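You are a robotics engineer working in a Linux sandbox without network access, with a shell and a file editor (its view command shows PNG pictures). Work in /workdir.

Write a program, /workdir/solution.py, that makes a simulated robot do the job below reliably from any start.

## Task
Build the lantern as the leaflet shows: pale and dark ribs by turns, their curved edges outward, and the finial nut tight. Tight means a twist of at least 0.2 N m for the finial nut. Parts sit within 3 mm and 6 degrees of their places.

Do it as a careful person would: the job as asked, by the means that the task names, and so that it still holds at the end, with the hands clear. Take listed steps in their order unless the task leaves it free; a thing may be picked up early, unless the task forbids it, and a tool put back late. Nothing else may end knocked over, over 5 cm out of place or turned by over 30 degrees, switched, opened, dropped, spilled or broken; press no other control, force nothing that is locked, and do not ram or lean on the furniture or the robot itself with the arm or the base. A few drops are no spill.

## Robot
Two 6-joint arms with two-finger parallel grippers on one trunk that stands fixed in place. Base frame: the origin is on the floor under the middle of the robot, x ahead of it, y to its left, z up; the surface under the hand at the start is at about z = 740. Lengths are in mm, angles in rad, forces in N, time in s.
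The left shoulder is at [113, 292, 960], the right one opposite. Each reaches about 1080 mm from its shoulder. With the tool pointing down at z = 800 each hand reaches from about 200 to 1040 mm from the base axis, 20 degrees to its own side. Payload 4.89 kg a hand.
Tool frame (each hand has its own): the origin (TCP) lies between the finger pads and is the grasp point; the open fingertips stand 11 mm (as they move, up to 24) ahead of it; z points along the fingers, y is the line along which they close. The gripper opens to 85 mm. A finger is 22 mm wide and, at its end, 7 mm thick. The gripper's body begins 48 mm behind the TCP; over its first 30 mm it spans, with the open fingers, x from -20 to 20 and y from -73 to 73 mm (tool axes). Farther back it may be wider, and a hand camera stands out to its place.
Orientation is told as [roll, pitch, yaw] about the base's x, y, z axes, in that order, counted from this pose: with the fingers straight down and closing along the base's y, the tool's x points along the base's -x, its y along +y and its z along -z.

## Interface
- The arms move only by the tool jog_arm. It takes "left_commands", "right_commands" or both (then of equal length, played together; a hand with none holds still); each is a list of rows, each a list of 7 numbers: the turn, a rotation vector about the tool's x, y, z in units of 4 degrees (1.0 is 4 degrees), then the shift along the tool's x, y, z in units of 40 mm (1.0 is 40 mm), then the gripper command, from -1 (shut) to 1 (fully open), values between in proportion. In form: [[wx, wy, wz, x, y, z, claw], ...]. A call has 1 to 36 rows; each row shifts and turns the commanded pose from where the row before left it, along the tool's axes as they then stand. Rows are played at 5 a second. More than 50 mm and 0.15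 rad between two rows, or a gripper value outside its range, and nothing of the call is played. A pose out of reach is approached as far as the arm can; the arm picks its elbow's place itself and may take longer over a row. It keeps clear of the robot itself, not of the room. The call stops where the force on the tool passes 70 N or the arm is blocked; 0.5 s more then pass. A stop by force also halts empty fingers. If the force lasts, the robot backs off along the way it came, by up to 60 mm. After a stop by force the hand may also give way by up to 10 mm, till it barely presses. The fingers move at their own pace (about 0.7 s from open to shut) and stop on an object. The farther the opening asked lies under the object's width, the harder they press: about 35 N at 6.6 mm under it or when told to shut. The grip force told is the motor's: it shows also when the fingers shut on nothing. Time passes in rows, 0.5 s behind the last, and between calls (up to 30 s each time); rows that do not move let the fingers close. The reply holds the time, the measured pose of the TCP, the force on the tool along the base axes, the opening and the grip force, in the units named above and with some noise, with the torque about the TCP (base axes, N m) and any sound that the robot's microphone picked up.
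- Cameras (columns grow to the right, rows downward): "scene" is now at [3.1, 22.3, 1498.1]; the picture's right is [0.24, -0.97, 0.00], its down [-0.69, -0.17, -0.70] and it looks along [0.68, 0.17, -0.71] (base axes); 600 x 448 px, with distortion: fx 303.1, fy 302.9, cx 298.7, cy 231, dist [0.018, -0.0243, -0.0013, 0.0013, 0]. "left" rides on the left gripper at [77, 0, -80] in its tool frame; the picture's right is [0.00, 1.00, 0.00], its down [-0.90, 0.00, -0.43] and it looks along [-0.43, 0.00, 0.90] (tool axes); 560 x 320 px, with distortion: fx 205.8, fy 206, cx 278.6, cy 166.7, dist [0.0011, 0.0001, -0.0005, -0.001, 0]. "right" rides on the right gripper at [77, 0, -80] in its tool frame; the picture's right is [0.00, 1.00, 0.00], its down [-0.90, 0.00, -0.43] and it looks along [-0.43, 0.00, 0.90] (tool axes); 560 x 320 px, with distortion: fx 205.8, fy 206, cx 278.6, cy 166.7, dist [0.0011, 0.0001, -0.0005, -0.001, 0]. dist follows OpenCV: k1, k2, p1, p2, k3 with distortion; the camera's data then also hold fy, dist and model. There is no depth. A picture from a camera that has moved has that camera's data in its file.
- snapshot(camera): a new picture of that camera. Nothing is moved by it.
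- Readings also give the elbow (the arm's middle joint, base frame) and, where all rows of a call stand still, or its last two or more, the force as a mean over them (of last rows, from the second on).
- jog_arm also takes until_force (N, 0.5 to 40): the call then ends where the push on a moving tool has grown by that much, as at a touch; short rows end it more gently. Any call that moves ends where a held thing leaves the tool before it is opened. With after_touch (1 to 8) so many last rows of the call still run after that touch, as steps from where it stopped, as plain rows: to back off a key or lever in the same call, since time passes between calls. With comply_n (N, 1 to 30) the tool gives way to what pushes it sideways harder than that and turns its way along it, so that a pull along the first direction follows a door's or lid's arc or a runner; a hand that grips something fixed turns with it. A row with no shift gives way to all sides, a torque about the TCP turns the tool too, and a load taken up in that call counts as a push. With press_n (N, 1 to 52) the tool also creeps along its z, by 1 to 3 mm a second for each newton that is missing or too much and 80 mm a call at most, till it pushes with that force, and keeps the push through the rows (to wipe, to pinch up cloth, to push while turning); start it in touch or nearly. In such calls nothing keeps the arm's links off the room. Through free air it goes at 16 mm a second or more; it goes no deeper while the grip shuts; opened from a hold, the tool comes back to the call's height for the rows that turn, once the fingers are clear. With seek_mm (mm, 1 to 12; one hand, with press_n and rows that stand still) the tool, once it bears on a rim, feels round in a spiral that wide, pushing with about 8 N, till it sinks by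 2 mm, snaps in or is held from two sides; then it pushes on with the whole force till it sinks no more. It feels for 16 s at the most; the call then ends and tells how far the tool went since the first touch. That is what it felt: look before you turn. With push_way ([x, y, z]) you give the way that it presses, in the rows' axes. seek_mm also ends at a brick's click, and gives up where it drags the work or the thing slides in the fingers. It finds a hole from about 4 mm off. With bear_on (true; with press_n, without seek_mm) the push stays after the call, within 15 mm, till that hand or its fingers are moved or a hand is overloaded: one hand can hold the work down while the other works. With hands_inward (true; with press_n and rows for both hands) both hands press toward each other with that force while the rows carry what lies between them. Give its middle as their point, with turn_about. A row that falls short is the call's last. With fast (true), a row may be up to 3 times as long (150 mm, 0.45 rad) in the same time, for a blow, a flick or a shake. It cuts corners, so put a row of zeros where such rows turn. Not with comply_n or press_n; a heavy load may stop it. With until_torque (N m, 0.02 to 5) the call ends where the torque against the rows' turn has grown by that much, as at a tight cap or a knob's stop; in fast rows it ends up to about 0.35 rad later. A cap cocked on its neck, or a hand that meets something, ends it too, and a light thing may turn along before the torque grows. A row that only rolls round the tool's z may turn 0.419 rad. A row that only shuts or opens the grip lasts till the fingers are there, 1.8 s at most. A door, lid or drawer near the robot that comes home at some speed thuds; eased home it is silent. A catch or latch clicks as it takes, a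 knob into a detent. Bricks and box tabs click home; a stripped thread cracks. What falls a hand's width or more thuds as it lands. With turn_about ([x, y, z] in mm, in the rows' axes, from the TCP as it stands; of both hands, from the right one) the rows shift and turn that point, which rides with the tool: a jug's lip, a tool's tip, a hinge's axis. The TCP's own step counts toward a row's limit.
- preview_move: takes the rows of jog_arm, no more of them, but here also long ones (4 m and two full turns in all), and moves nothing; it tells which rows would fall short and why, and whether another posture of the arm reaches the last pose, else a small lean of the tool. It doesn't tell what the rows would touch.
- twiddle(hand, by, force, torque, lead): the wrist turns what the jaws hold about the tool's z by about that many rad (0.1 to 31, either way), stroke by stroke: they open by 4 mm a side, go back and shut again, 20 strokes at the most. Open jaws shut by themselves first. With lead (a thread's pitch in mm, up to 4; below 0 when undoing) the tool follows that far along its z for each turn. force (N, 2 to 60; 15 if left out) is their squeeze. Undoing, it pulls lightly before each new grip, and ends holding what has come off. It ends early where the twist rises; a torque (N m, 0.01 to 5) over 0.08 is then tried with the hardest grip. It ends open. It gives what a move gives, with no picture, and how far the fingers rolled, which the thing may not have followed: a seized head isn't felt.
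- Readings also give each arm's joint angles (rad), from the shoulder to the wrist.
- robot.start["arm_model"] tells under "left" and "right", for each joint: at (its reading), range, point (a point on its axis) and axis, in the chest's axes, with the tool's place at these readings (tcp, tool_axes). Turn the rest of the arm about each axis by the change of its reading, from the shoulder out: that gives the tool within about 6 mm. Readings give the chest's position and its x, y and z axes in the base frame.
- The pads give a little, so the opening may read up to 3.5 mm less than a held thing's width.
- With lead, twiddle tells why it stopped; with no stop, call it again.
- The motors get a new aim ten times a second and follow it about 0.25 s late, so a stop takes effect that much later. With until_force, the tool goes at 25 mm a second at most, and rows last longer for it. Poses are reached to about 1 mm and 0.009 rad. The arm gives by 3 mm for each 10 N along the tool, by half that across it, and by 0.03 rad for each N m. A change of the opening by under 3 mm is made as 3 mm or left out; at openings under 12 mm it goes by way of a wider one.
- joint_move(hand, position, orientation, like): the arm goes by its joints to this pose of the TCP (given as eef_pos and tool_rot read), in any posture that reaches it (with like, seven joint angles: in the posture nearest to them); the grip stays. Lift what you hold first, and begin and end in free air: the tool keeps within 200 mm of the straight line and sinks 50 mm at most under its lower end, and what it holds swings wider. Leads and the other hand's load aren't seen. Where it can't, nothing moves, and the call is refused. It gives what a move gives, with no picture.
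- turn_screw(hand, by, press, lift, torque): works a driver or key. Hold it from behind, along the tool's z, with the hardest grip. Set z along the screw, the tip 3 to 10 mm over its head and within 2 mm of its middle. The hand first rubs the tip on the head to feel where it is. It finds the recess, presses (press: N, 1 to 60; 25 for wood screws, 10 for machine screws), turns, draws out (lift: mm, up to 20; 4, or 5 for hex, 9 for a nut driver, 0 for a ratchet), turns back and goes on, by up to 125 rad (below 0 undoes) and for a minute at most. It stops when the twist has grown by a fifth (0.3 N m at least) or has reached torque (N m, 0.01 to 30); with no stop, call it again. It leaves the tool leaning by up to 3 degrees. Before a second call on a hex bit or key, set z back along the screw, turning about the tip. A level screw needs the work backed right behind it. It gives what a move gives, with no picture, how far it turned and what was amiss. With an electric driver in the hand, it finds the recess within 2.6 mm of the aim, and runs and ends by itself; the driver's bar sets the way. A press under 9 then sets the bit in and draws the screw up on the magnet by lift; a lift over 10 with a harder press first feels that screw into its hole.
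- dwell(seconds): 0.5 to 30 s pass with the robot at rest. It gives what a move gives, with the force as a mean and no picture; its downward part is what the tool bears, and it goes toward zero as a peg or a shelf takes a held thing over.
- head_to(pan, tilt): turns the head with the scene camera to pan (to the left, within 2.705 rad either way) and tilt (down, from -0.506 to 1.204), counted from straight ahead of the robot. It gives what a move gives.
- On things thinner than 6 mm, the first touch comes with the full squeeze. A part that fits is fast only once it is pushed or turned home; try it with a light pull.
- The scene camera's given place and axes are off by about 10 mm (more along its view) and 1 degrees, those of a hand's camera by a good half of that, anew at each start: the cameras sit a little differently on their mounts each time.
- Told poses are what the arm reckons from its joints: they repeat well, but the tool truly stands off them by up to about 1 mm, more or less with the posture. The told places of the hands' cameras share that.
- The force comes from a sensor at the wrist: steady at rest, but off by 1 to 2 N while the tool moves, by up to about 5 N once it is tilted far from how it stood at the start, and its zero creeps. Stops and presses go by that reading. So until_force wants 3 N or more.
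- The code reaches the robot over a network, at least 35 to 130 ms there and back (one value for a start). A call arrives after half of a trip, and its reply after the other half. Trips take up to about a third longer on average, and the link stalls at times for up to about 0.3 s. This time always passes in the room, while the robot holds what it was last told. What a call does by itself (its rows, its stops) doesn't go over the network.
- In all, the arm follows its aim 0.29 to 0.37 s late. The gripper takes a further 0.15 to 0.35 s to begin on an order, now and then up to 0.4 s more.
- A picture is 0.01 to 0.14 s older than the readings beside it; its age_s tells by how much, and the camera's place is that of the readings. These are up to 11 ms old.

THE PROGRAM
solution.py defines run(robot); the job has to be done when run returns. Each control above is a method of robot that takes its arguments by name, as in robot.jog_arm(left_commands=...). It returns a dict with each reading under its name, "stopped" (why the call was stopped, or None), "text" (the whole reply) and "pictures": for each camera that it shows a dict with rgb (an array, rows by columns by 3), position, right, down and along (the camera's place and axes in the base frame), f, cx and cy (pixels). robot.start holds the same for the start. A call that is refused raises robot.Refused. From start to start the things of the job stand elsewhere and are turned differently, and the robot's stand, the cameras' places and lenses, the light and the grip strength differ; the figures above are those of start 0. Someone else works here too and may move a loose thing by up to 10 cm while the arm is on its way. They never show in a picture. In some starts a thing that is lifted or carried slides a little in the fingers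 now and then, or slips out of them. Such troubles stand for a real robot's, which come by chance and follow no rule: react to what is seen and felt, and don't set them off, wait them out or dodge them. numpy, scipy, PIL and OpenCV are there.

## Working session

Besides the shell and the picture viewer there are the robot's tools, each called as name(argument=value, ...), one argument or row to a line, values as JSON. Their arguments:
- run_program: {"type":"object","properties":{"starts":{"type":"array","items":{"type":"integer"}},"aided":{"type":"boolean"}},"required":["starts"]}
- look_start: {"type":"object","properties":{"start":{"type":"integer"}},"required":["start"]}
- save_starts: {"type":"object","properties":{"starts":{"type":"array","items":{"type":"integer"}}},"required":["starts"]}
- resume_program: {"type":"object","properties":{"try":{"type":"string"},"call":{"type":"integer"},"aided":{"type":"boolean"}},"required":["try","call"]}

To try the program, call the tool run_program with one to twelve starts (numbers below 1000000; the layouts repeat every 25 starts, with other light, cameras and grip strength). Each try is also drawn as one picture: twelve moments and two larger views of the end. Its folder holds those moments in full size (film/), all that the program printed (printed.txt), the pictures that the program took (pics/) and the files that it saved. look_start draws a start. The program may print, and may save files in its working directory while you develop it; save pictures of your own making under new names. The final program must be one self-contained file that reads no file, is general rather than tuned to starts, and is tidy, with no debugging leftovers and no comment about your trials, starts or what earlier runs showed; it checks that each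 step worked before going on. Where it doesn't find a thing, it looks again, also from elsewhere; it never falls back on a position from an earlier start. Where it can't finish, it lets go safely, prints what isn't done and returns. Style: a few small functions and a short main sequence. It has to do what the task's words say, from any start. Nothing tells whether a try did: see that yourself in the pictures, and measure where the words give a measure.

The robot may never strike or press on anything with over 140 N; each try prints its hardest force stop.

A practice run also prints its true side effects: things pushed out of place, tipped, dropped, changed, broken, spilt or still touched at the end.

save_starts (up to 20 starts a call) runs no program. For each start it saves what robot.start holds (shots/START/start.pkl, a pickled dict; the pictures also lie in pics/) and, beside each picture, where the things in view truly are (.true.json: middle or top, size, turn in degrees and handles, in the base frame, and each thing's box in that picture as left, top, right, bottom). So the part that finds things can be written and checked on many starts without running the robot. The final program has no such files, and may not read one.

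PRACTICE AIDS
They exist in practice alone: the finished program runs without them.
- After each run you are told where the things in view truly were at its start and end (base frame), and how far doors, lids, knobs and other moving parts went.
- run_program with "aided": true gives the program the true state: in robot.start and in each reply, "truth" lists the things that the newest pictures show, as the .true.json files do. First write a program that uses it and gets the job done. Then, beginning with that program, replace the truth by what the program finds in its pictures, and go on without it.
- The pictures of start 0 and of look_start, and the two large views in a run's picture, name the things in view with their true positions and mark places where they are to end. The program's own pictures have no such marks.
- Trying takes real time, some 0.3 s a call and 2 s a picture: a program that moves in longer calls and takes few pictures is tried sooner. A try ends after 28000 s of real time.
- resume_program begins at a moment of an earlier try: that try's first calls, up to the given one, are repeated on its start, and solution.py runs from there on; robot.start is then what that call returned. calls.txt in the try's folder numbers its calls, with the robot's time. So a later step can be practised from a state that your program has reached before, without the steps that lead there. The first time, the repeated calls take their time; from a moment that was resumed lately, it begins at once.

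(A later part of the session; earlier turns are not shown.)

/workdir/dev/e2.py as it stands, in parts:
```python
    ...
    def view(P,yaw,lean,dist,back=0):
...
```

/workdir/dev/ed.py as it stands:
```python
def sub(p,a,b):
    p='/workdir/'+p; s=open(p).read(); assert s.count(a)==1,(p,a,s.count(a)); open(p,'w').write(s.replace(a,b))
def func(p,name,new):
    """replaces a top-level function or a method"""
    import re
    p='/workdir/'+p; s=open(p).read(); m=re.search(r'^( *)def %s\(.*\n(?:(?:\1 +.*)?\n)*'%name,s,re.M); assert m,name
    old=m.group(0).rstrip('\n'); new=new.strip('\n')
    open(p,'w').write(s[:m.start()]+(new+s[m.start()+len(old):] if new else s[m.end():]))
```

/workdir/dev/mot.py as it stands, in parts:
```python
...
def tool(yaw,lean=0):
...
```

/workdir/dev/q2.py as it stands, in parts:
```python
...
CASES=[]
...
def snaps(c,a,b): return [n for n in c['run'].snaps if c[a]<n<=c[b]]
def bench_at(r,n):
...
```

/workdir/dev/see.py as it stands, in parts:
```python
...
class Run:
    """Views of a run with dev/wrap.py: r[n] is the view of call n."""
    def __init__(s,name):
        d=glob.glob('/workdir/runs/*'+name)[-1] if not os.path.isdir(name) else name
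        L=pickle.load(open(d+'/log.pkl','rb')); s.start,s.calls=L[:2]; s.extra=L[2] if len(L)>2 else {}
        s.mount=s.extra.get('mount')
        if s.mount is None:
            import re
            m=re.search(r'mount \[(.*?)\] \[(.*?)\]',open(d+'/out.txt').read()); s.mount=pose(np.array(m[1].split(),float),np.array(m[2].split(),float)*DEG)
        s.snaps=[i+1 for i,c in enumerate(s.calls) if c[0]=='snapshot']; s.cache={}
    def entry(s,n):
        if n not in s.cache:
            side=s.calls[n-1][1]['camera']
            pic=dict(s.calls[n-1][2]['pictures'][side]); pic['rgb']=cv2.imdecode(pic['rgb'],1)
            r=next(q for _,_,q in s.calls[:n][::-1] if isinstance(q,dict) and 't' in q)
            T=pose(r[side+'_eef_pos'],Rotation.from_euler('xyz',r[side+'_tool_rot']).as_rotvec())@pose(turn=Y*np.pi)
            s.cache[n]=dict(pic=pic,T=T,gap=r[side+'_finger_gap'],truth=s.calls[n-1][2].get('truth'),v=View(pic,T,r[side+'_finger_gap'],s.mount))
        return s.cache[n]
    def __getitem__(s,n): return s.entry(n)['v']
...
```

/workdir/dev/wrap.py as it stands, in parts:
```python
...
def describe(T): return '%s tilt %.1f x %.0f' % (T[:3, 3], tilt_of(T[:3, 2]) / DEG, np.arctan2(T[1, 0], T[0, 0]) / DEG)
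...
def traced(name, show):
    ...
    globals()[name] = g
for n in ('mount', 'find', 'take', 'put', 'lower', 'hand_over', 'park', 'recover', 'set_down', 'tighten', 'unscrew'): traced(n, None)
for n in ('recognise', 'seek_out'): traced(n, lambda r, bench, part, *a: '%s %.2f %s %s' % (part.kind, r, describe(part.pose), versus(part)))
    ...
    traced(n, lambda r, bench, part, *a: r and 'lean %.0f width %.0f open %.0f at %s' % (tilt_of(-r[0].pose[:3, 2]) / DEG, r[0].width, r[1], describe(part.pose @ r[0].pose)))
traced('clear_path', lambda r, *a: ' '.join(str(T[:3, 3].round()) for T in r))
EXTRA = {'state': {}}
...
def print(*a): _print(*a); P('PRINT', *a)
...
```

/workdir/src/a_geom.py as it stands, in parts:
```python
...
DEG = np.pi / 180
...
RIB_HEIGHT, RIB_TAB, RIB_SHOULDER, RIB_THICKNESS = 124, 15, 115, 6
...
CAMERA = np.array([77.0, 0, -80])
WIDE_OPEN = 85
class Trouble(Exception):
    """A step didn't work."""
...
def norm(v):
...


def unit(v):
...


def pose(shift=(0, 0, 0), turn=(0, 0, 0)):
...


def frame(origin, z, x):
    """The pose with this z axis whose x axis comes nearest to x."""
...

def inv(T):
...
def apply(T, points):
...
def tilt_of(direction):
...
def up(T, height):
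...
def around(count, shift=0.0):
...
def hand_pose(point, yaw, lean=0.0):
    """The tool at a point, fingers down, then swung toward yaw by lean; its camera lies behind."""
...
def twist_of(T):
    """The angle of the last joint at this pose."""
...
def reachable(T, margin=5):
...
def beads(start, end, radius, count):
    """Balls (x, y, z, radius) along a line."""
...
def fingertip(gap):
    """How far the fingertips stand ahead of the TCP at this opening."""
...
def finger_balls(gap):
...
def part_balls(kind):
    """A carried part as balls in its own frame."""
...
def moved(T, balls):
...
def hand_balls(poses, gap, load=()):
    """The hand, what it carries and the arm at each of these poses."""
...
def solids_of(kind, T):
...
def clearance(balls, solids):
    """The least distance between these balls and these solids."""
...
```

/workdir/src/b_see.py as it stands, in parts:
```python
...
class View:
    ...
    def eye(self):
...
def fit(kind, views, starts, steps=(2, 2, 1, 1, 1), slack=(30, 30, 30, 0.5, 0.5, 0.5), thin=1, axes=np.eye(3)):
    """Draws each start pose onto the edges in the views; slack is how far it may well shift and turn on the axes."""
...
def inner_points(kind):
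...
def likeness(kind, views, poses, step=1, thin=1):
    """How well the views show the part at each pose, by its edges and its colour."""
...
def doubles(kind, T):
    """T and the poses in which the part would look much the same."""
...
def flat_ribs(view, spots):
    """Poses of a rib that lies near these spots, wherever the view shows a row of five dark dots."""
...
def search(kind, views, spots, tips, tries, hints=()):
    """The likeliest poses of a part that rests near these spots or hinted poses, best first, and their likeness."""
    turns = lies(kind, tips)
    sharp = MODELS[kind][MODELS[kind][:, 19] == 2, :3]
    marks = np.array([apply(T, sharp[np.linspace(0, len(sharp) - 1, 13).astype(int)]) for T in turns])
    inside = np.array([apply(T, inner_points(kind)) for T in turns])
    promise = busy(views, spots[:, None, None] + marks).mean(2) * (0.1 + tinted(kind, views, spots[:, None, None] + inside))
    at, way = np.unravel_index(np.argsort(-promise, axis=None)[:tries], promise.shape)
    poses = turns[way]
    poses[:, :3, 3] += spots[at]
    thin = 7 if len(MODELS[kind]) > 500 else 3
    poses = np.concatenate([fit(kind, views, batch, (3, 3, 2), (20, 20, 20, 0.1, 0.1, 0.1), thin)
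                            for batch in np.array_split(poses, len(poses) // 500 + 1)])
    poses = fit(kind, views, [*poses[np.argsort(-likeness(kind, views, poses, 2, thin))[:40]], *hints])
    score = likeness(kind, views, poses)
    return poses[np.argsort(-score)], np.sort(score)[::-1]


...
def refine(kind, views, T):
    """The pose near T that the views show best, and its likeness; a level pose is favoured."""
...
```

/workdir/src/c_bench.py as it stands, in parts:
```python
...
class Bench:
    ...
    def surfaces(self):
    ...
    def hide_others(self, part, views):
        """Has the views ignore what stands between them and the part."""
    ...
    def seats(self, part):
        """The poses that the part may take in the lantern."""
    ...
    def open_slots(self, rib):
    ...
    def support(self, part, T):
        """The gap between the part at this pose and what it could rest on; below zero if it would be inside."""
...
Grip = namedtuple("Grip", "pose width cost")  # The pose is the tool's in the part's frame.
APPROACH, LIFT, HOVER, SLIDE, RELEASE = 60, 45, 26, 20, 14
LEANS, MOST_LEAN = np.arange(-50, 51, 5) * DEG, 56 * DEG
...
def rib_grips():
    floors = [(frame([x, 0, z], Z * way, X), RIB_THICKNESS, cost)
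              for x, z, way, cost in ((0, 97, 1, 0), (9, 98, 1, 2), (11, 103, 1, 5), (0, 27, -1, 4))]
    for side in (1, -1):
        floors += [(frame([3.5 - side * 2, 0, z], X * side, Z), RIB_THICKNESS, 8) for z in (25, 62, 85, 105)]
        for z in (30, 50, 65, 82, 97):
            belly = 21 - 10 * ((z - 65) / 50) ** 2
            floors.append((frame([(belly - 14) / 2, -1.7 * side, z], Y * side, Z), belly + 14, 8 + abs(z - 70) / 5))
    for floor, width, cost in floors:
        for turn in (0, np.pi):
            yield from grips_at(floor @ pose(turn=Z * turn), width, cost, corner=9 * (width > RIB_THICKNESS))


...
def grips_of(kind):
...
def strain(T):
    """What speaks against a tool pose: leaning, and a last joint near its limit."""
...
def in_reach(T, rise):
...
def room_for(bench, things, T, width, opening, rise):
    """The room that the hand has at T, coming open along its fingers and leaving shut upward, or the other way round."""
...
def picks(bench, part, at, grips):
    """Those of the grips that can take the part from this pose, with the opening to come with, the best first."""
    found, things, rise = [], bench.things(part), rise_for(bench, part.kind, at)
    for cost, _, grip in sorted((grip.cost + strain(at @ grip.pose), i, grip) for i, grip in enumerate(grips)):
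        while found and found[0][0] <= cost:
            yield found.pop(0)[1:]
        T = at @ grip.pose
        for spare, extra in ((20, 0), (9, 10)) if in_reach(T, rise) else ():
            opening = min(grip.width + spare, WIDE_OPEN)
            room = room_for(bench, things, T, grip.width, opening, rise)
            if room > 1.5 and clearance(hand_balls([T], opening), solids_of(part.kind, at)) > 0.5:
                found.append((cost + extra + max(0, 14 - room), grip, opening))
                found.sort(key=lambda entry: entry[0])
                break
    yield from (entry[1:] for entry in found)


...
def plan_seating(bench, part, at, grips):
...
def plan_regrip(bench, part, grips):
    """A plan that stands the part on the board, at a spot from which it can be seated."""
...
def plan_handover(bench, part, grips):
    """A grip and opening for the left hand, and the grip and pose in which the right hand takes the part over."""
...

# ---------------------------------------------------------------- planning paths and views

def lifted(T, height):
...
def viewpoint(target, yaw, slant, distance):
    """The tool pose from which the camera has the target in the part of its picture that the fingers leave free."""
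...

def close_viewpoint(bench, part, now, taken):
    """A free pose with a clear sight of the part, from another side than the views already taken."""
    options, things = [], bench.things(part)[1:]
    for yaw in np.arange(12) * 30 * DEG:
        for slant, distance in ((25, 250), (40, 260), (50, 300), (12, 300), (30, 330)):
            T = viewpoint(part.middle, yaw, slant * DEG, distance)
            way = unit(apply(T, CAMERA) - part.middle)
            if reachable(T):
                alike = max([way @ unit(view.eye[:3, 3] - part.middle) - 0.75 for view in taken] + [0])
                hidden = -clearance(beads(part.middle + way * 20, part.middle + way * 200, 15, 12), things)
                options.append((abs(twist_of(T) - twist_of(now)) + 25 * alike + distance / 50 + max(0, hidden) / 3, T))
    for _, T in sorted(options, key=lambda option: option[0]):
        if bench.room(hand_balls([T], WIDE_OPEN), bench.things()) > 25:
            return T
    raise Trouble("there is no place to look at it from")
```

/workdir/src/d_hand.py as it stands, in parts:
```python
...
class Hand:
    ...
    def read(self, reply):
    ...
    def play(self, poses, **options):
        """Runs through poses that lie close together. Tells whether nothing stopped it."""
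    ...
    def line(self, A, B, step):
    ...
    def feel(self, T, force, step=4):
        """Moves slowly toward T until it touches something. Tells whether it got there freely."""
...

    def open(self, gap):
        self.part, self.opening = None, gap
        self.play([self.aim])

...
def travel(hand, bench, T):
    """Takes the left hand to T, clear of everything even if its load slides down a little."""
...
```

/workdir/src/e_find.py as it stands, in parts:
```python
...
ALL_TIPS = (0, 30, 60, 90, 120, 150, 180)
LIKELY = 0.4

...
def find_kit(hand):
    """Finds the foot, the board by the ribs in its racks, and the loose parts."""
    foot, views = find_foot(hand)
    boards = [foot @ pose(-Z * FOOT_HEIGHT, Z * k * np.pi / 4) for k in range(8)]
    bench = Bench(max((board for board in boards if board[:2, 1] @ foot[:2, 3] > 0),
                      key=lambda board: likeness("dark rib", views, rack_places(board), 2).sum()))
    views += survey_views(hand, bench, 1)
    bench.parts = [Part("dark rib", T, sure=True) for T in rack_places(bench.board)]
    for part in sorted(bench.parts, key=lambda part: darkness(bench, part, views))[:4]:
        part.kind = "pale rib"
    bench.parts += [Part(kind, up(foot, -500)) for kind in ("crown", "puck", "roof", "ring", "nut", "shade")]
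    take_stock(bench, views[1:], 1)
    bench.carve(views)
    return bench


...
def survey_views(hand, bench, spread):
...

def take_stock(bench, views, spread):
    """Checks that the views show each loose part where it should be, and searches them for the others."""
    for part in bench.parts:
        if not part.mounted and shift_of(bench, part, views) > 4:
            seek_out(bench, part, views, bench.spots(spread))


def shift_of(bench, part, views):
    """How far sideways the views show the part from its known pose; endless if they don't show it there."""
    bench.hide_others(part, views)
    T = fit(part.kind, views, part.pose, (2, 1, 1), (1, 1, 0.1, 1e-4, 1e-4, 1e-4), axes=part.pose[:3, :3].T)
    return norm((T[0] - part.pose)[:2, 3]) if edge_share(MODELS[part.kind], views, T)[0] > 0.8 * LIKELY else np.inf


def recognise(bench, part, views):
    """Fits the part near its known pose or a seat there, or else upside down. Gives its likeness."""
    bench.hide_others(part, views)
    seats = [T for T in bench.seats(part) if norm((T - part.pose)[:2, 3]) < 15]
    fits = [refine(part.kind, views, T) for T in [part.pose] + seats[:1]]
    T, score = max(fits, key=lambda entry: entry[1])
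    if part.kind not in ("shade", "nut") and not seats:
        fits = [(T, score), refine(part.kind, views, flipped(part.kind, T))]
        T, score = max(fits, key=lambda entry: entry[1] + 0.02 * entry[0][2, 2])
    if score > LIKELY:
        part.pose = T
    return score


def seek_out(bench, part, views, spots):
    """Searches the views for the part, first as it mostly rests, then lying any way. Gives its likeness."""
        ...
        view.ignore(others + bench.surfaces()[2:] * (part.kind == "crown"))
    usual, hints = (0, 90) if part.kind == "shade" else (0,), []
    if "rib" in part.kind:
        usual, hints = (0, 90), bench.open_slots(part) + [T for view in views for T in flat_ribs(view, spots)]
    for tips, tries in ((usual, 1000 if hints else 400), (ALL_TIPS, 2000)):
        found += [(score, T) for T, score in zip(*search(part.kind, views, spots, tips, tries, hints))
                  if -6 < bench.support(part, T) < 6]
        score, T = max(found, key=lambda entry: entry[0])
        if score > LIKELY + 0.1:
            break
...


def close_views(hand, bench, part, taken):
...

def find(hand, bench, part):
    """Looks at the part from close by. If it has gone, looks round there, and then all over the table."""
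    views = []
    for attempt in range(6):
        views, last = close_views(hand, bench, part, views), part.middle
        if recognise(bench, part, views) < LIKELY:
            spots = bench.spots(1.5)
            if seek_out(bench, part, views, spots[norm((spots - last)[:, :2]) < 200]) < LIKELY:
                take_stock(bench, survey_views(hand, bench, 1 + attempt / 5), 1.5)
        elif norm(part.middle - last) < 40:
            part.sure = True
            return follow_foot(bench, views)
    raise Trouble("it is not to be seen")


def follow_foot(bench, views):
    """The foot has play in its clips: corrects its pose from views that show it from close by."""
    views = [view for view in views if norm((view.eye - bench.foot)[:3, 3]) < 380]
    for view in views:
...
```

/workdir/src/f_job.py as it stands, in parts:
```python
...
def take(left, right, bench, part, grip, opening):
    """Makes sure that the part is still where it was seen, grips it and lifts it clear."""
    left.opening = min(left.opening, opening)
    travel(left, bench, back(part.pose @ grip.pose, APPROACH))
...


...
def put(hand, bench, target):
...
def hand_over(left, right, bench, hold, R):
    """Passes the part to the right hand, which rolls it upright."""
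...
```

View /workdir/v/a.png

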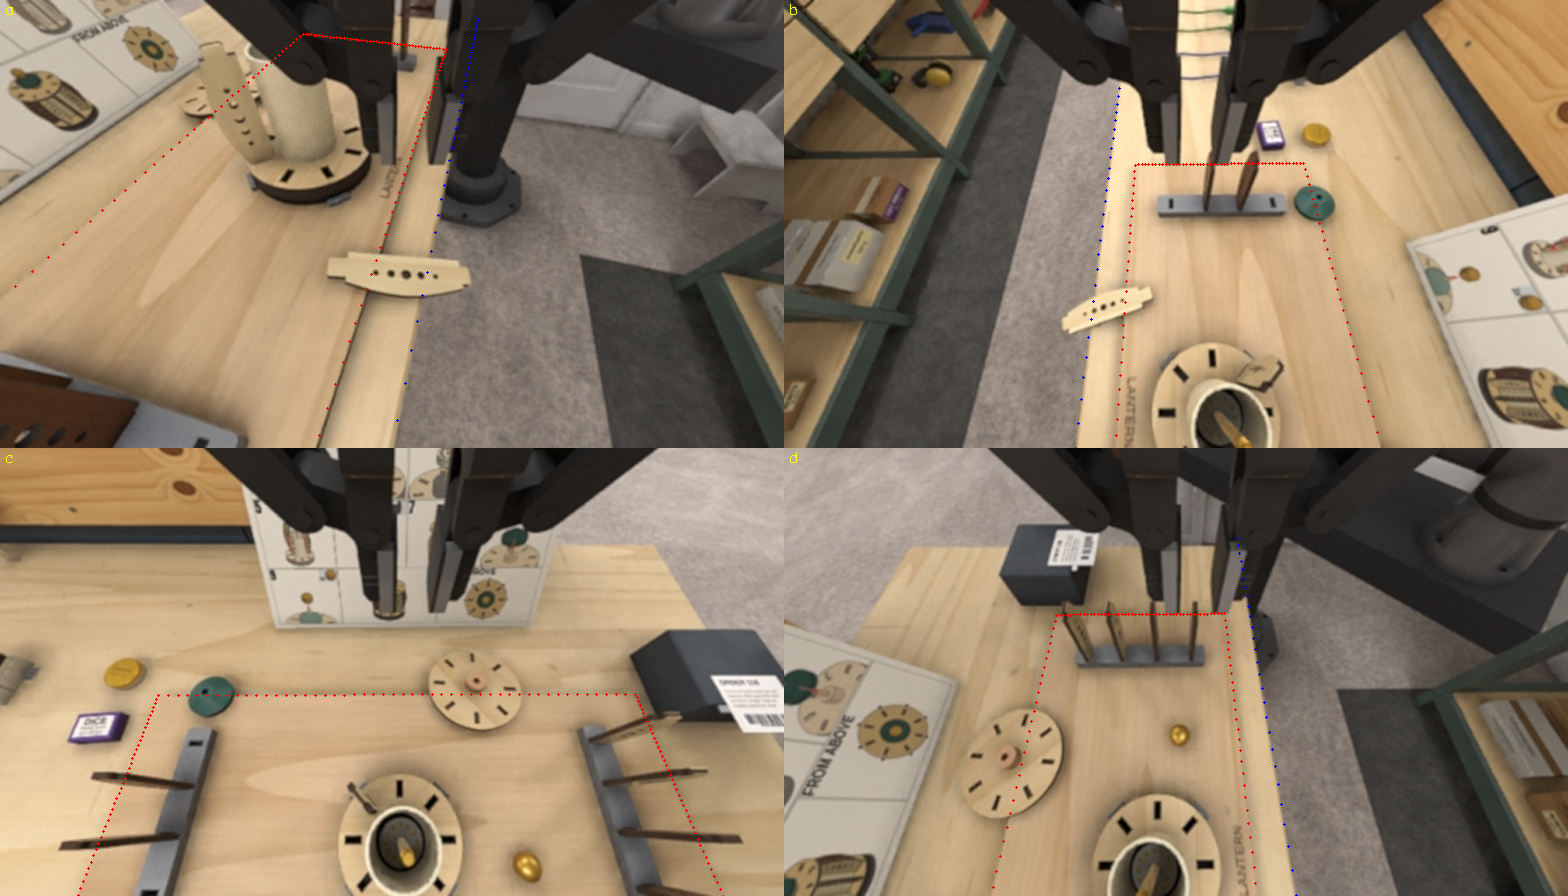

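```bash
cd /workdir; python3 - <<'E'
import sys; sys.path.insert(0,'dev')
from ed import *
B,C,D,E,F=['src/'+n for n in ('b_see.py','c_bench.py','d_hand.py','e_find.py','f_job.py')]
sub(E,'LIKELY = 0.4','LIKELY = 0.35')
sub(E,'> 0.8 * LIKELY else','> 0.9 * LIKELY else')
sub(E,'if -6 < bench.support(part, T) < 6]','if -10 < bench.support(part, T) < 6]')
sub(E,'''    usual, hints = (0, 90) if part.kind == "shade" else (0,), []
    if "rib" in part.kind:
        usual, hints = (0, 90), bench.open_slots(part) + [T for view in views for T in flat_ribs(view, spots)]
    for tips, tries in ((usual, 1000 if hints else 400), (ALL_TIPS, 2000)):''','''    usual, tries, hints = (0, 90) if part.kind == "shade" else (0,), 400, [part.pose]
    if "rib" in part.kind:
        usual, tries = (0, 90), 1000
        hints += bench.open_slots(part) + [T for view in views for T in flat_ribs(view, spots)]
    for tips, tries in ((usual, tries), (ALL_TIPS, 2000)):''')
sub(E,'if score > LIKELY + 0.1:','if score > LIKELY + 0.1:')
sub(B,'''    poses = fit(kind, views, [*poses[np.argsort(-likeness(kind, views, poses, 2, thin))[:40]], *hints])
''','''    poses = [*fit(kind, views, [*poses[np.argsort(-likeness(kind, views, poses, 2, thin))[:40]], *hints]), *hints]
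''')
sub(B,'return poses[np.argsort(-score)], np.sort(score)[::-1]','return np.array(poses)[np.argsort(-score)], np.sort(score)[::-1]')
func(E,'take_stock','''
def take_stock(bench, views, spread):
    """Checks that the views show each loose part where it should be, and searches them for the others."""
    for part in bench.parts:
        if not part.mounted and (shift_of(bench, part, views) > 4 or likeness(part.kind, views, part.pose)[0] < LIKELY):
            seek_out(bench, part, views, bench.spots(spread))
''')
func(E,'recognise','''
def recognise(bench, part, views):
    """Fits the part near its known pose or a place there, whichever way round it is. Gives its likeness."""
    bench.hide_others(part, views)
    places = bench.open_slots(part) if "rib" in part.kind else bench.seats(part)
    starts = [part.pose] + [T for T in places if norm((T - part.pose)[:2, 3]) < 15][:1]
    best = lambda starts: max((refine(part.kind, views, T) for T in starts), key=lambda fit: fit[1] + 0.03 * fit[0][2, 2])
    T, score = best(doubles(part.kind, best(starts)[0]))
    if score > LIKELY:
        part.pose = T
    return score
''')
func(E,'find','''
def find(hand, bench, part):
    """Looks at the part from close by. If it has gone, looks round there, and then all over the table."""
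    seen = []
    for attempt in range(7):
        views, last = close_views(hand, bench, part, seen[-2:]), part.middle
        seen += views
        if recognise(bench, part, views) > LIKELY:
            if norm(part.middle - last) < 40:
                part.sure = True
                return follow_foot(bench, views)
        elif attempt % 2:
            take_stock(bench, seen[-4:] + survey_views(hand, bench, 0.9 + attempt / 10), 1.5)
        else:
            spots = bench.spots(1.5)
            seek_out(bench, part, seen[-6:], spots[norm((spots - last)[:, :2]) < 200])
    raise Trouble("it is not to be seen")
''')
sub(C,'''        floors += [(frame([3.5 - side * 2, 0, z], X * side, Z), RIB_THICKNESS, 8) for z in (25, 62, 85, 105)]
''','''        floors += [(frame([3.5 + side * inset, 0, z], X * side, Z), RIB_THICKNESS, cost)
                   for z in (25, 62, 85, 105) for inset, cost in ((-2, 8), (7, 14))]
''')
sub(C,'''            floors.append((frame([(belly - 14) / 2, -1.7 * side, z], Y * side, Z), belly + 14, 8 + abs(z - 70) / 5))''','''            floors.append((frame([(belly - 14) / 2, -1.5 * side, z], Y * side, Z), belly + 14, 8 + abs(z - 70) / 5))''')
sub(C,"solids_of(part.kind, at)) > 0.5:","solids_of(part.kind, at)) > -0.5:")
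sub(C,'''# ---------------------------------------------------------------- planning paths and views
''','''def pressing_poses(part, way):
    """Poses in which the shut fingers stand on top of the part, the handiest for drawing it this way first."""
    leans = [(0, 0)] + [(yaw, lean) for yaw in range(0, 360, 30) for lean in (20, 35, 50)]
    poses = [hand_pose(point, yaw * DEG, lean * DEG) @ pose(-Z * fingertip(0), Z * spin * DEG)
             for point in apply(part.pose, inner_points(part.kind)) for yaw, lean in leans for spin in (0, 90, 180, 270)]
    for T in sorted(poses, key=lambda T: strain(T) + norm(apply(T, Z * fingertip(0)) - part.middle - 25 * way) / 5):
        rise = next((h for h in range(0, 40, 2) if clearance(moved(up(T, h), finger_balls(0)), solids_of(part.kind, part.pose)) > 0), None)
        if rise is not None:
            yield up(T, rise)


def plan_drag(bench, part):
    """Where to press on a part that can't be gripped, and the shift that draws it into the open."""
    things, balls = bench.things(part), moved(part.pose, part_balls(part.kind))
    room = lambda shift: bench.room(moved(pose(shift), balls), things)
    inland = lambda shift: apply(inv(bench.board), part.middle + shift)[1] + 60
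    ways = [way for way in around(16) if inland(DRAG * way) > min(0, inland(0 * way))
            and min(room(way * length) for length in (10, 25, 45, DRAG)) > min(0, room(0 * way)) - 3]
    for way in sorted(ways, key=lambda way: -room(DRAG * way) - room(DRAG * way + Z * 70))[:5]:
        for T in pressing_poses(part, way):
            stages = [pose(way * length) @ T for length in (0, DRAG / 2, DRAG)]
            if all(in_reach(S, LIFT) and room_for(bench, things, S, 0, 0, LIFT) > 2.5 for S in stages):
                return T, DRAG * way
    return None


# ---------------------------------------------------------------- planning paths and views
''')
sub(C,'APPROACH, LIFT, HOVER, SLIDE, RELEASE = 60, 45, 26, 20, 14','APPROACH, LIFT, HOVER, SLIDE, RELEASE, DRAG = 60, 45, 26, 20, 14, 70')
func(C,'close_viewpoint','''
def close_viewpoint(bench, part, now, taken):
    """A free pose with a clear sight of the part, from another side than the views already taken."""
    options, things = [], bench.things(part)[1:]
    for yaw in np.arange(12) * 30 * DEG:
        for slant, distance in ((25, 250), (40, 260), (50, 300), (62, 260), (12, 300), (30, 330)):
            T = viewpoint(part.middle, yaw, slant * DEG, distance)
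            way = unit(apply(T, CAMERA) - part.middle)
            if reachable(T):
                alike = max([way @ unit(view.eye[:3, 3] - part.middle) - 0.75 for view in taken] + [0])
                hidden = max(0, -clearance(beads(part.middle + way * 20, part.middle + way * 200, 15, 12), things))
                facing = abs(way @ part.pose[:3, 1]) * ("rib" in part.kind)
                options.append((abs(twist_of(T) - twist_of(now)) + 25 * alike + distance / 50 + hidden / 3 - 4 * facing, T))
    for _, T in sorted(options, key=lambda option: option[0]):
        if bench.room(hand_balls([T], WIDE_OPEN), bench.things() + bench.surfaces()) > 25:
            return T
    raise Trouble("there is no place to look at it from")
''')
func(F,'advance','''
def drag(hand, bench, part, T, shift):
    """Draws the part along under the tips of the shut fingers."""
    hand.open(0)
    travel(hand, bench, up(T, LIFT))
    part.sure = False
    if not hand.feel(up(T, -8), 4):
        hand.wipe(pose(shift) @ hand.aim)
        part.pose = pose(0.8 * shift) @ part.pose
    hand.feel(up(hand.aim, LIFT), 15, 15)


def advance(left, right, bench, part, grips):
    """Takes the part to its seat, or else a step nearer to a grip that suits its seat."""
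    if plan := plan_seating(bench, part, part.pose, grips) or plan_regrip(bench, part, grips):
        take(left, right, bench, part, *plan[:2])
        put(left, bench, plan[2])
    elif right.part:
        raise Trouble("the left hand can't take it from the right one")
    elif plan := plan_handover(bench, part, grips):
        take(left, right, bench, part, *plan[:2])
        hand_over(left, right, bench, *plan[2:])
    elif plan := plan_drag(bench, part):
        drag(left, bench, part, *plan)
    else:
        raise Trouble("there is no way to grip it")
''')
sub(D,'''    def open(self, gap):''','''    def wipe(self, T):
        """Moves to T while pressing down lightly."""
        self.play(self.line(self.aim, T, 5), press_n=4, push_way=(-self.tool[2, :3]).tolist())
        self.aim = self.tool

    def open(self, gap):''')
sub(F,'left.opening = min(left.opening, opening)','left.opening = min(left.opening, opening)')
sub('dev/wrap.py',"'tighten', 'unscrew')","'tighten', 'unscrew', 'drag')")
sub('dev/wrap.py',"traced('clear_path'","traced('plan_drag', lambda r, *a: r and '%s shift %s' % (describe(r[0]), r[1]))\ntraced('clear_path'")
E
cd dev; cat > q10.py <<'E'
exec(open('q2.py').read().split("if __name__")[0])
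for i,c in enumerate(CASES):
    b=bench_at(c['run'],snaps(c,'c','d')[-1]); part=b.parts[c['index']]; part.pose=c['pose']; G=grips_of(part.kind); t0=time.time()
    p=plan_seating(b,part,part.pose,G); k='seat'
    if not p: p=plan_handover(b,part,G); k='hand'
    if p: T=part.pose@p[0].pose; print(i,k,'w',round(p[0].width),'open',round(p[1]),'at',p[0].pose[:3,3].round(),'z',p[0].pose[:3,2].round(1),'lean %.0f'%(tilt_of(-T[:3,2])/DEG),'%.1fs'%(time.time()-t0)); continue
    p=plan_drag(b,part)
    if not p: print(i,'NONE','%.1fs'%(time.time()-t0)); continue
    T,s=p; print(i,'drag tip',apply(inv(part.pose)@T,Z*24).round(),'lean %.0f'%(tilt_of(-T[:3,2])/DEG),'shift',(s@part.pose[:3,:3]).round(),'%.1fs'%(time.time()-t0),end=' ')
    part.pose=pose(s)@part.pose; print('then',plan_handover(b,part,G) is not None)
E
python3 q10.py
```

```text
0 drag tip [-7. -4. 30.] lean 0 shift [-68.  -0. -16.] 2.0s then True
1 hand w 31 open 51 at [  1. -22.  97.] z [0. 1. 0.] lean 0 0.2s
2 NONE 1.1s
3 drag tip [-11. -15.  87.] lean 20 shift [ 37. -56. -20.] 2.2s then True
4 hand w 35 open 55 at [  4. -23.  64.] z [0.  1.  0.2] lean 2 0.3s
5 hand w 34 open 54 at [  3. -23.  51.] z [-0.   1.  -0.2] lean 9 0.5s
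6 seat w 6 open 26 at [ -0.   0. 121.] z [ 0.  0. -1.] lean 0 0.1s
7 seat w 6 open 26 at [  0.  -0. 121.] z [-0.  0. -1.] lean 0 0.1s
8 hand w 35 open 55 at [  4. -23.  64.] z [0.  1.  0.2] lean 4 0.5s
9 hand w 34 open 54 at [  3. -23.  50.] z [-0.   1.  -0.1] lean 5 0.6s
10 hand w 31 open 51 at [ 1. 24. 98.] z [ 0.  -1.  -0.2] lean 10 0.7s
11 hand w 35 open 55 at [ 4. 23. 65.] z [ 0.  -1.   0.1] lean 7 0.4s
12 seat w 6 open 26 at [ -0.   0. 121.] z [ 0.  0. -1.] lean 0 0.1s
13 seat w 6 open 26 at [  0.  -0. 121.] z [-0.  0. -1.] lean 0 0.1s
14 hand w 31 open 51 at [  1. -22.  97.] z [-0.  1. -0.] lean 0 0.7s
15 seat w 6 open 26 at [ 19.   0. 121.] z [-0.8  0.  -0.6] lean 25 0.1s
16 NONE 2.7s
17 hand w 35 open 55 at [  4. -23.  64.] z [0.  1.  0.2] lean 2 0.3s
18 hand w 31 open 40 at [ 1. 22. 97.] z [ 0. -1. -0.] lean 0 2.2s
19 hand w 34 open 54 at [  3. -22.  82.] z [0. 1. 0.] lean 0 0.2s
20 seat w 6 open 26 at [  0.  -0. 121.] z [-0.  0. -1.] lean 0 0.1s
21 drag tip [-15.  -0.  78.] lean 0 shift [  3. -42.  56.] 1.5s then False
```

```bash
cd /workdir && ls -la . src dev && wc -l src/*.py && cat dev/build.sh && cat dev/wrap.py && cat dev/drop.py
```

```text
.:
total 116
drwxr-xr-x 10 agent agent  4096 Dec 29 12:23 .
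drwxr-xr-x 22 root  root   4096 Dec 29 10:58 ..
drwxr-xr-x  2 agent agent  4096 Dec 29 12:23 __pycache__
drwxr-xr-x  2 agent agent  4096 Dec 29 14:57 dev
drwxr-xr-x  2 agent agent  4096 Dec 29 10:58 pics
drwxr-xr-x 53 agent agent  4096 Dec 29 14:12 runs
drwxr-xr-x 32 agent agent  4096 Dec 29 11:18 shots
-rw-r--r--  1 agent agent 70909 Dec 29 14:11 solution.py
drwxr-xr-x  2 agent agent  4096 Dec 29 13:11 src
drwxr-xr-x  3 agent agent  4096 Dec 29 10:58 start0
drwxr-xr-x  2 agent agent  4096 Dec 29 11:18 v

dev:
total 268
drwxr-xr-x  2 agent agent  4096 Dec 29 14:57 .
drwxr-xr-x 10 agent agent  4096 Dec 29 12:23 ..
-rwxr-xr-x  1 agent agent   232 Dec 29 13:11 build.sh
-rw-r--r--  1 agent agent  1430 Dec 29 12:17 c1.py
-rw-r--r--  1 agent agent  1628 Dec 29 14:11 c2.py
-rw-r--r--  1 agent agent  1339 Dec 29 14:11 drop.py
-rw-r--r--  1 agent agent   628 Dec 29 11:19 e1.py
-rw-r--r--  1 agent agent  1277 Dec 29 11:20 e2.py
-rw-r--r--  1 agent agent   819 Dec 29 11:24 e3.py
-rw-r--r--  1 agent agent   944 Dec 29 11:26 e4.py
-rw-r--r--  1 agent agent   477 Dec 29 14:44 ed.py
-rw-r--r--  1 agent agent  2692 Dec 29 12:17 head.py
-rw-r--r--  1 agent agent  1054 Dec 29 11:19 lib.py
-rw-r--r--  1 agent agent   852 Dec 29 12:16 logv.py
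-rw-r--r--  1 agent agent   652 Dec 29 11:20 mont.py
-rw-r--r--  1 agent agent  1965 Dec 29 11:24 mot.py
-rw-r--r--  1 agent agent  2327 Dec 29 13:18 p1.py
-rw-r--r--  1 agent agent   307 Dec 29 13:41 q1.py
-rw-r--r--  1 agent agent   871 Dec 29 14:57 q10.py
-rw-r--r--  1 agent agent  1347 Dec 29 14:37 q2.py
-rw-r--r--  1 agent agent  1016 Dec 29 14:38 q3.py
-rw-r--r--  1 agent agent  1639 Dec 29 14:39 q4.py
-rw-r--r--  1 agent agent   812 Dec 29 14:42 q5.py
-rw-r--r--  1 agent agent  1055 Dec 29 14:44 q6.py
-rw-r--r--  1 agent agent   770 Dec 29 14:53 q7.py
-rw-r--r--  1 agent agent   991 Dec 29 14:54 q8.py
-rw-r--r--  1 agent agent   673 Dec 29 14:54 q9.py
-rw-r--r--  1 agent agent  1033 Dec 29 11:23 rect.py
-rw-r--r--  1 agent agent   458 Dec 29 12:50 s1.py
-rw-r--r--  1 agent agent   628 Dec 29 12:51 s2.py
-rw-r--r--  1 agent agent  1082 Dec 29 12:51 s3.py
-rw-r--r--  1 agent agent  2850 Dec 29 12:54 s4.py
-rw-r--r--  1 agent agent  1198 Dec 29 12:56 s5.py
-rw-r--r--  1 agent agent  1873 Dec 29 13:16 s6.py
-rw-r--r--  1 agent agent   972 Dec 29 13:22 s7.py
-rw-r--r--  1 agent agent  3165 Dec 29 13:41 see.py
-rw-r--r--  1 agent agent   274 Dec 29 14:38 show.sh
-rw-r--r--  1 agent agent  7488 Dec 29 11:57 t1.py
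-rw-r--r--  1 agent agent  8292 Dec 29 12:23 t2.py
-rw-r--r--  1 agent agent   961 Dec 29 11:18 tab.py
-rw-r--r--  1 agent agent 74226 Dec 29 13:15 truth.pkl
-rw-r--r--  1 agent agent   401 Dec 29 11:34 truth.py
-rw-r--r--  1 agent agent   715 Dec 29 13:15 truthposes.py
-rw-r--r--  1 agent agent   263 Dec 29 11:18 up.py
-rw-r--r--  1 agent agent  4582 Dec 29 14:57 wrap.py

src:
total 84
drwxr-xr-x  2 agent agent  4096 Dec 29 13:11 .
drwxr-xr-x 10 agent agent  4096 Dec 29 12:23 ..
-rw-r--r--  1 agent agent  9179 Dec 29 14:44 a_geom.py
-rw-r--r--  1 agent agent 19626 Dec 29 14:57 b_see.py
-rw-r--r--  1 agent agent 19662 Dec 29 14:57 c_bench.py
-rw-r--r--  1 agent agent  5323 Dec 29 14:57 d_hand.py
-rw-r--r--  1 agent agent  7219 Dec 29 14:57 e_find.py
-rw-r--r--  1 agent agent  7491 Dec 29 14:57 f_job.py
  253 src/a_geom.py
  365 src/b_see.py
  374 src/c_bench.py
  122 src/d_hand.py
  158 src/e_find.py
  199 src/f_job.py
 1471 total
#!/bin/sh
# dev/build.sh [extra dev files...]  -> solution.py ; no arguments = clean final build
cd /workdir; cat src/[a-z]_*.py "$@" > solution.py; python3 -c "import ast;ast.parse(open('solution.py').read())" && wc -l solution.py


# ================================================================ dev only
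import pickle, time, traceback
np.set_printoptions(suppress=True, precision=1, linewidth=200)
CALLS, OUT = [], []
def P(*a): OUT.append(' '.join(map(str, a)))
class Proxy:
    def __init__(s, robot):
        s.robot, s.start, s.Refused = robot, robot.start, robot.Refused
        s.last = robot.start; s.truth = {}
    def __getattr__(s, name):
        def call(**k):
            k = s.meddle(name, k) if hasattr(type(s), 'meddle') else k
            try: r = getattr(s.robot, name)(**k)
            except s.Refused as e:
                CALLS.append((name, k, str(e))); P('  REFUSED', name, e); raise
            if hasattr(type(s), 'after'): s.after(r)
            q = dict(r)
            q['pictures'] = {c: {**p, 'rgb': cv2.imencode('.png', p['rgb'])[1]} for c, p in (r.get('pictures') or {}).items()}
            CALLS.append((name, k, q))
            if 't' not in r: P('    #%d snap' % len(CALLS)); return r
            s.last = r
            side = 'right' if 'right_commands' in k else 'left'
            notes = [l for l in r['text'].split('\n') if not l.startswith(('t:', 'left_', 'right_', 'chest', 'head', 'left joints allow', 'right joints allow', 'taken'))]
            P('    #%d t=%.0f %s %s' % (len(CALLS), r['t'], name[:4], side[0]), len(k.get(side + '_commands', [])), {a: b for a, b in k.items() if a in ('until_force', 'press_n', 'by')} or '',
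              np.array(r[side + '_eef_pos']), 'F', np.array(r[side + '_contact_force']), 'gap', r[side + '_finger_gap'], '|'.join(n[:95] for n in notes))
            return r
        return call
def describe(T): return '%s tilt %.1f x %.0f' % (T[:3, 3], tilt_of(T[:3, 2]) / DEG, np.arctan2(T[1, 0], T[0, 0]) / DEG)
def versus(part):
    truth = next((q.get('truth') for n, k, q in CALLS[::-1] if n == 'snapshot'), None)
    c = apply(part.pose, middle_of(part.kind) + X * 3.5 * ('rib' in part.kind))
    near = [t for t in truth or [] if part.kind in t['name']]
    if not near: return ''
    t = min(near, key=lambda t: norm(c - t['centre']))
    return 'ERR %s true tilt %s yaw %s' % (c - t['centre'], t['tilt'], t['yaw'])
def traced(name, show):
    f = globals()[name]
    def g(*a, **k):
        t0 = time.process_time()
        if show is None: P(name, *[x.kind for x in a if isinstance(x, Part)]); return f(*a, **k)
        r = f(*a, **k); P('  %s (%.1fs)' % (name, time.process_time() - t0), show(r, *a)); return r
    globals()[name] = g
for n in ('mount', 'find', 'take', 'put', 'lower', 'hand_over', 'park', 'recover', 'set_down', 'tighten', 'unscrew', 'drag'): traced(n, None)
for n in ('recognise', 'seek_out'): traced(n, lambda r, bench, part, *a: '%s %.2f %s %s' % (part.kind, r, describe(part.pose), versus(part)))
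traced('shift_of', lambda r, bench, part, v: '%s %.1f edges %.2f %s' % (part.kind, r, edge_share(MODELS[part.kind], v, part.pose[None])[0], versus(part)))
traced('find_foot', lambda r, hand: '%s mount %s %s' % (describe(r[0]), hand.mount[:3, 3], turn_of(hand.mount) / DEG))
traced('follow_foot', lambda r, bench, v: '%s %.2f' % (bench.foot[:3, 3], np.arctan2(bench.foot[1, 0], bench.foot[0, 0]) / DEG))
traced('look_in_hand', lambda r, hand: '%s %s' % (describe(hand.part.pose), versus(hand.part)))
for n in ('plan_seating', 'plan_regrip', 'plan_handover'):
    traced(n, lambda r, bench, part, *a: r and 'lean %.0f width %.0f open %.0f at %s' % (tilt_of(-r[0].pose[:3, 2]) / DEG, r[0].width, r[1], describe(part.pose @ r[0].pose)))
traced('plan_drag', lambda r, *a: r and '%s shift %s' % (describe(r[0]), r[1]))
traced('clear_path', lambda r, *a: ' '.join(str(T[:3, 3].round()) for T in r))
EXTRA = {'state': {}}
_init, _look = Bench.__init__, Hand.look
def init(s, board): _init(s, board); EXTRA['bench'] = s
def look(s):
    v = _look(s); b = EXTRA.get('bench')
    if s.side == 'left': EXTRA['mount'] = s.mount
    if b: EXTRA['state'][len(CALLS)] = dict(board=b.board, foot=b.foot, parts=[dict(p.__dict__) for p in b.parts], right=b.right_hand, grip=s.part and tuple(s.grip))
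    return v
Bench.__init__, Hand.look = init, look
_run, _print = run, print
def print(*a): _print(*a); P('PRINT', *a)
def run(robot):
    proxy = Proxy(robot)
    try: _run(proxy)
    except Exception: print(traceback.format_exc()[-700:])
    finally:
        if 'bench' in EXTRA: EXTRA['clutter'] = EXTRA.pop('bench').to_clutter.astype(np.float16)
        pickle.dump((robot.start, CALLS, EXTRA), open('log.pkl', 'wb')); open('out.txt', 'w').write('\n'.join(OUT))
        _print('t', proxy.last['t'], 'calls', len(CALLS))


# ---- fault injection: lets go of parts while they are carried
DROP = dict(armed=False, done=False, count=0, plan=None, rng=None)
def choose(rng): return set(rng.choice(np.arange(3, 11), 3, replace=False))
def meddle(s, name, k):
    if DROP['rng'] is None:
        DROP['rng'] = np.random.default_rng(int(abs(sum(s.start['left_eef_pos'])) * 10)); DROP['plan'] = choose(DROP['rng'])
    if DROP['armed'] and name == 'jog_arm' and 'left_commands' in k:
        rows = [list(r) for r in k['left_commands']]; cut = DROP['rng'].integers(0, max(1, len(rows) - 1))
        wide = min(1, 2 * (s.last['left_finger_gap'] + 12) / 85 - 1)
        rows = rows[:cut] + [r[:6] + [wide] for r in rows[cut:cut + 3]] + [[0] * 6 + [wide]] * 2
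        DROP.update(armed=False, done=True); P('  INJECT drop at row', cut, 'of', len(k['left_commands']))
        s.robot.jog_arm(left_commands=rows[:36]); return {'left_commands': [[0] * 6 + [-1]]}
    return k
def after(s, r):
    if DROP['done']: DROP['done'] = False; r['stopped'] = 'the held thing left the tool'
Proxy.meddle, Proxy.after = meddle, after
_put, _mount = put, mount
def mount(*a):
    DROP['now'] = DROP['count'] in DROP['plan']; DROP['count'] += 1
    return _mount(*a)
def put(hand, bench, target):
    DROP['armed'], DROP['now'] = DROP['now'], False
    return _put(hand, bench, target)
```

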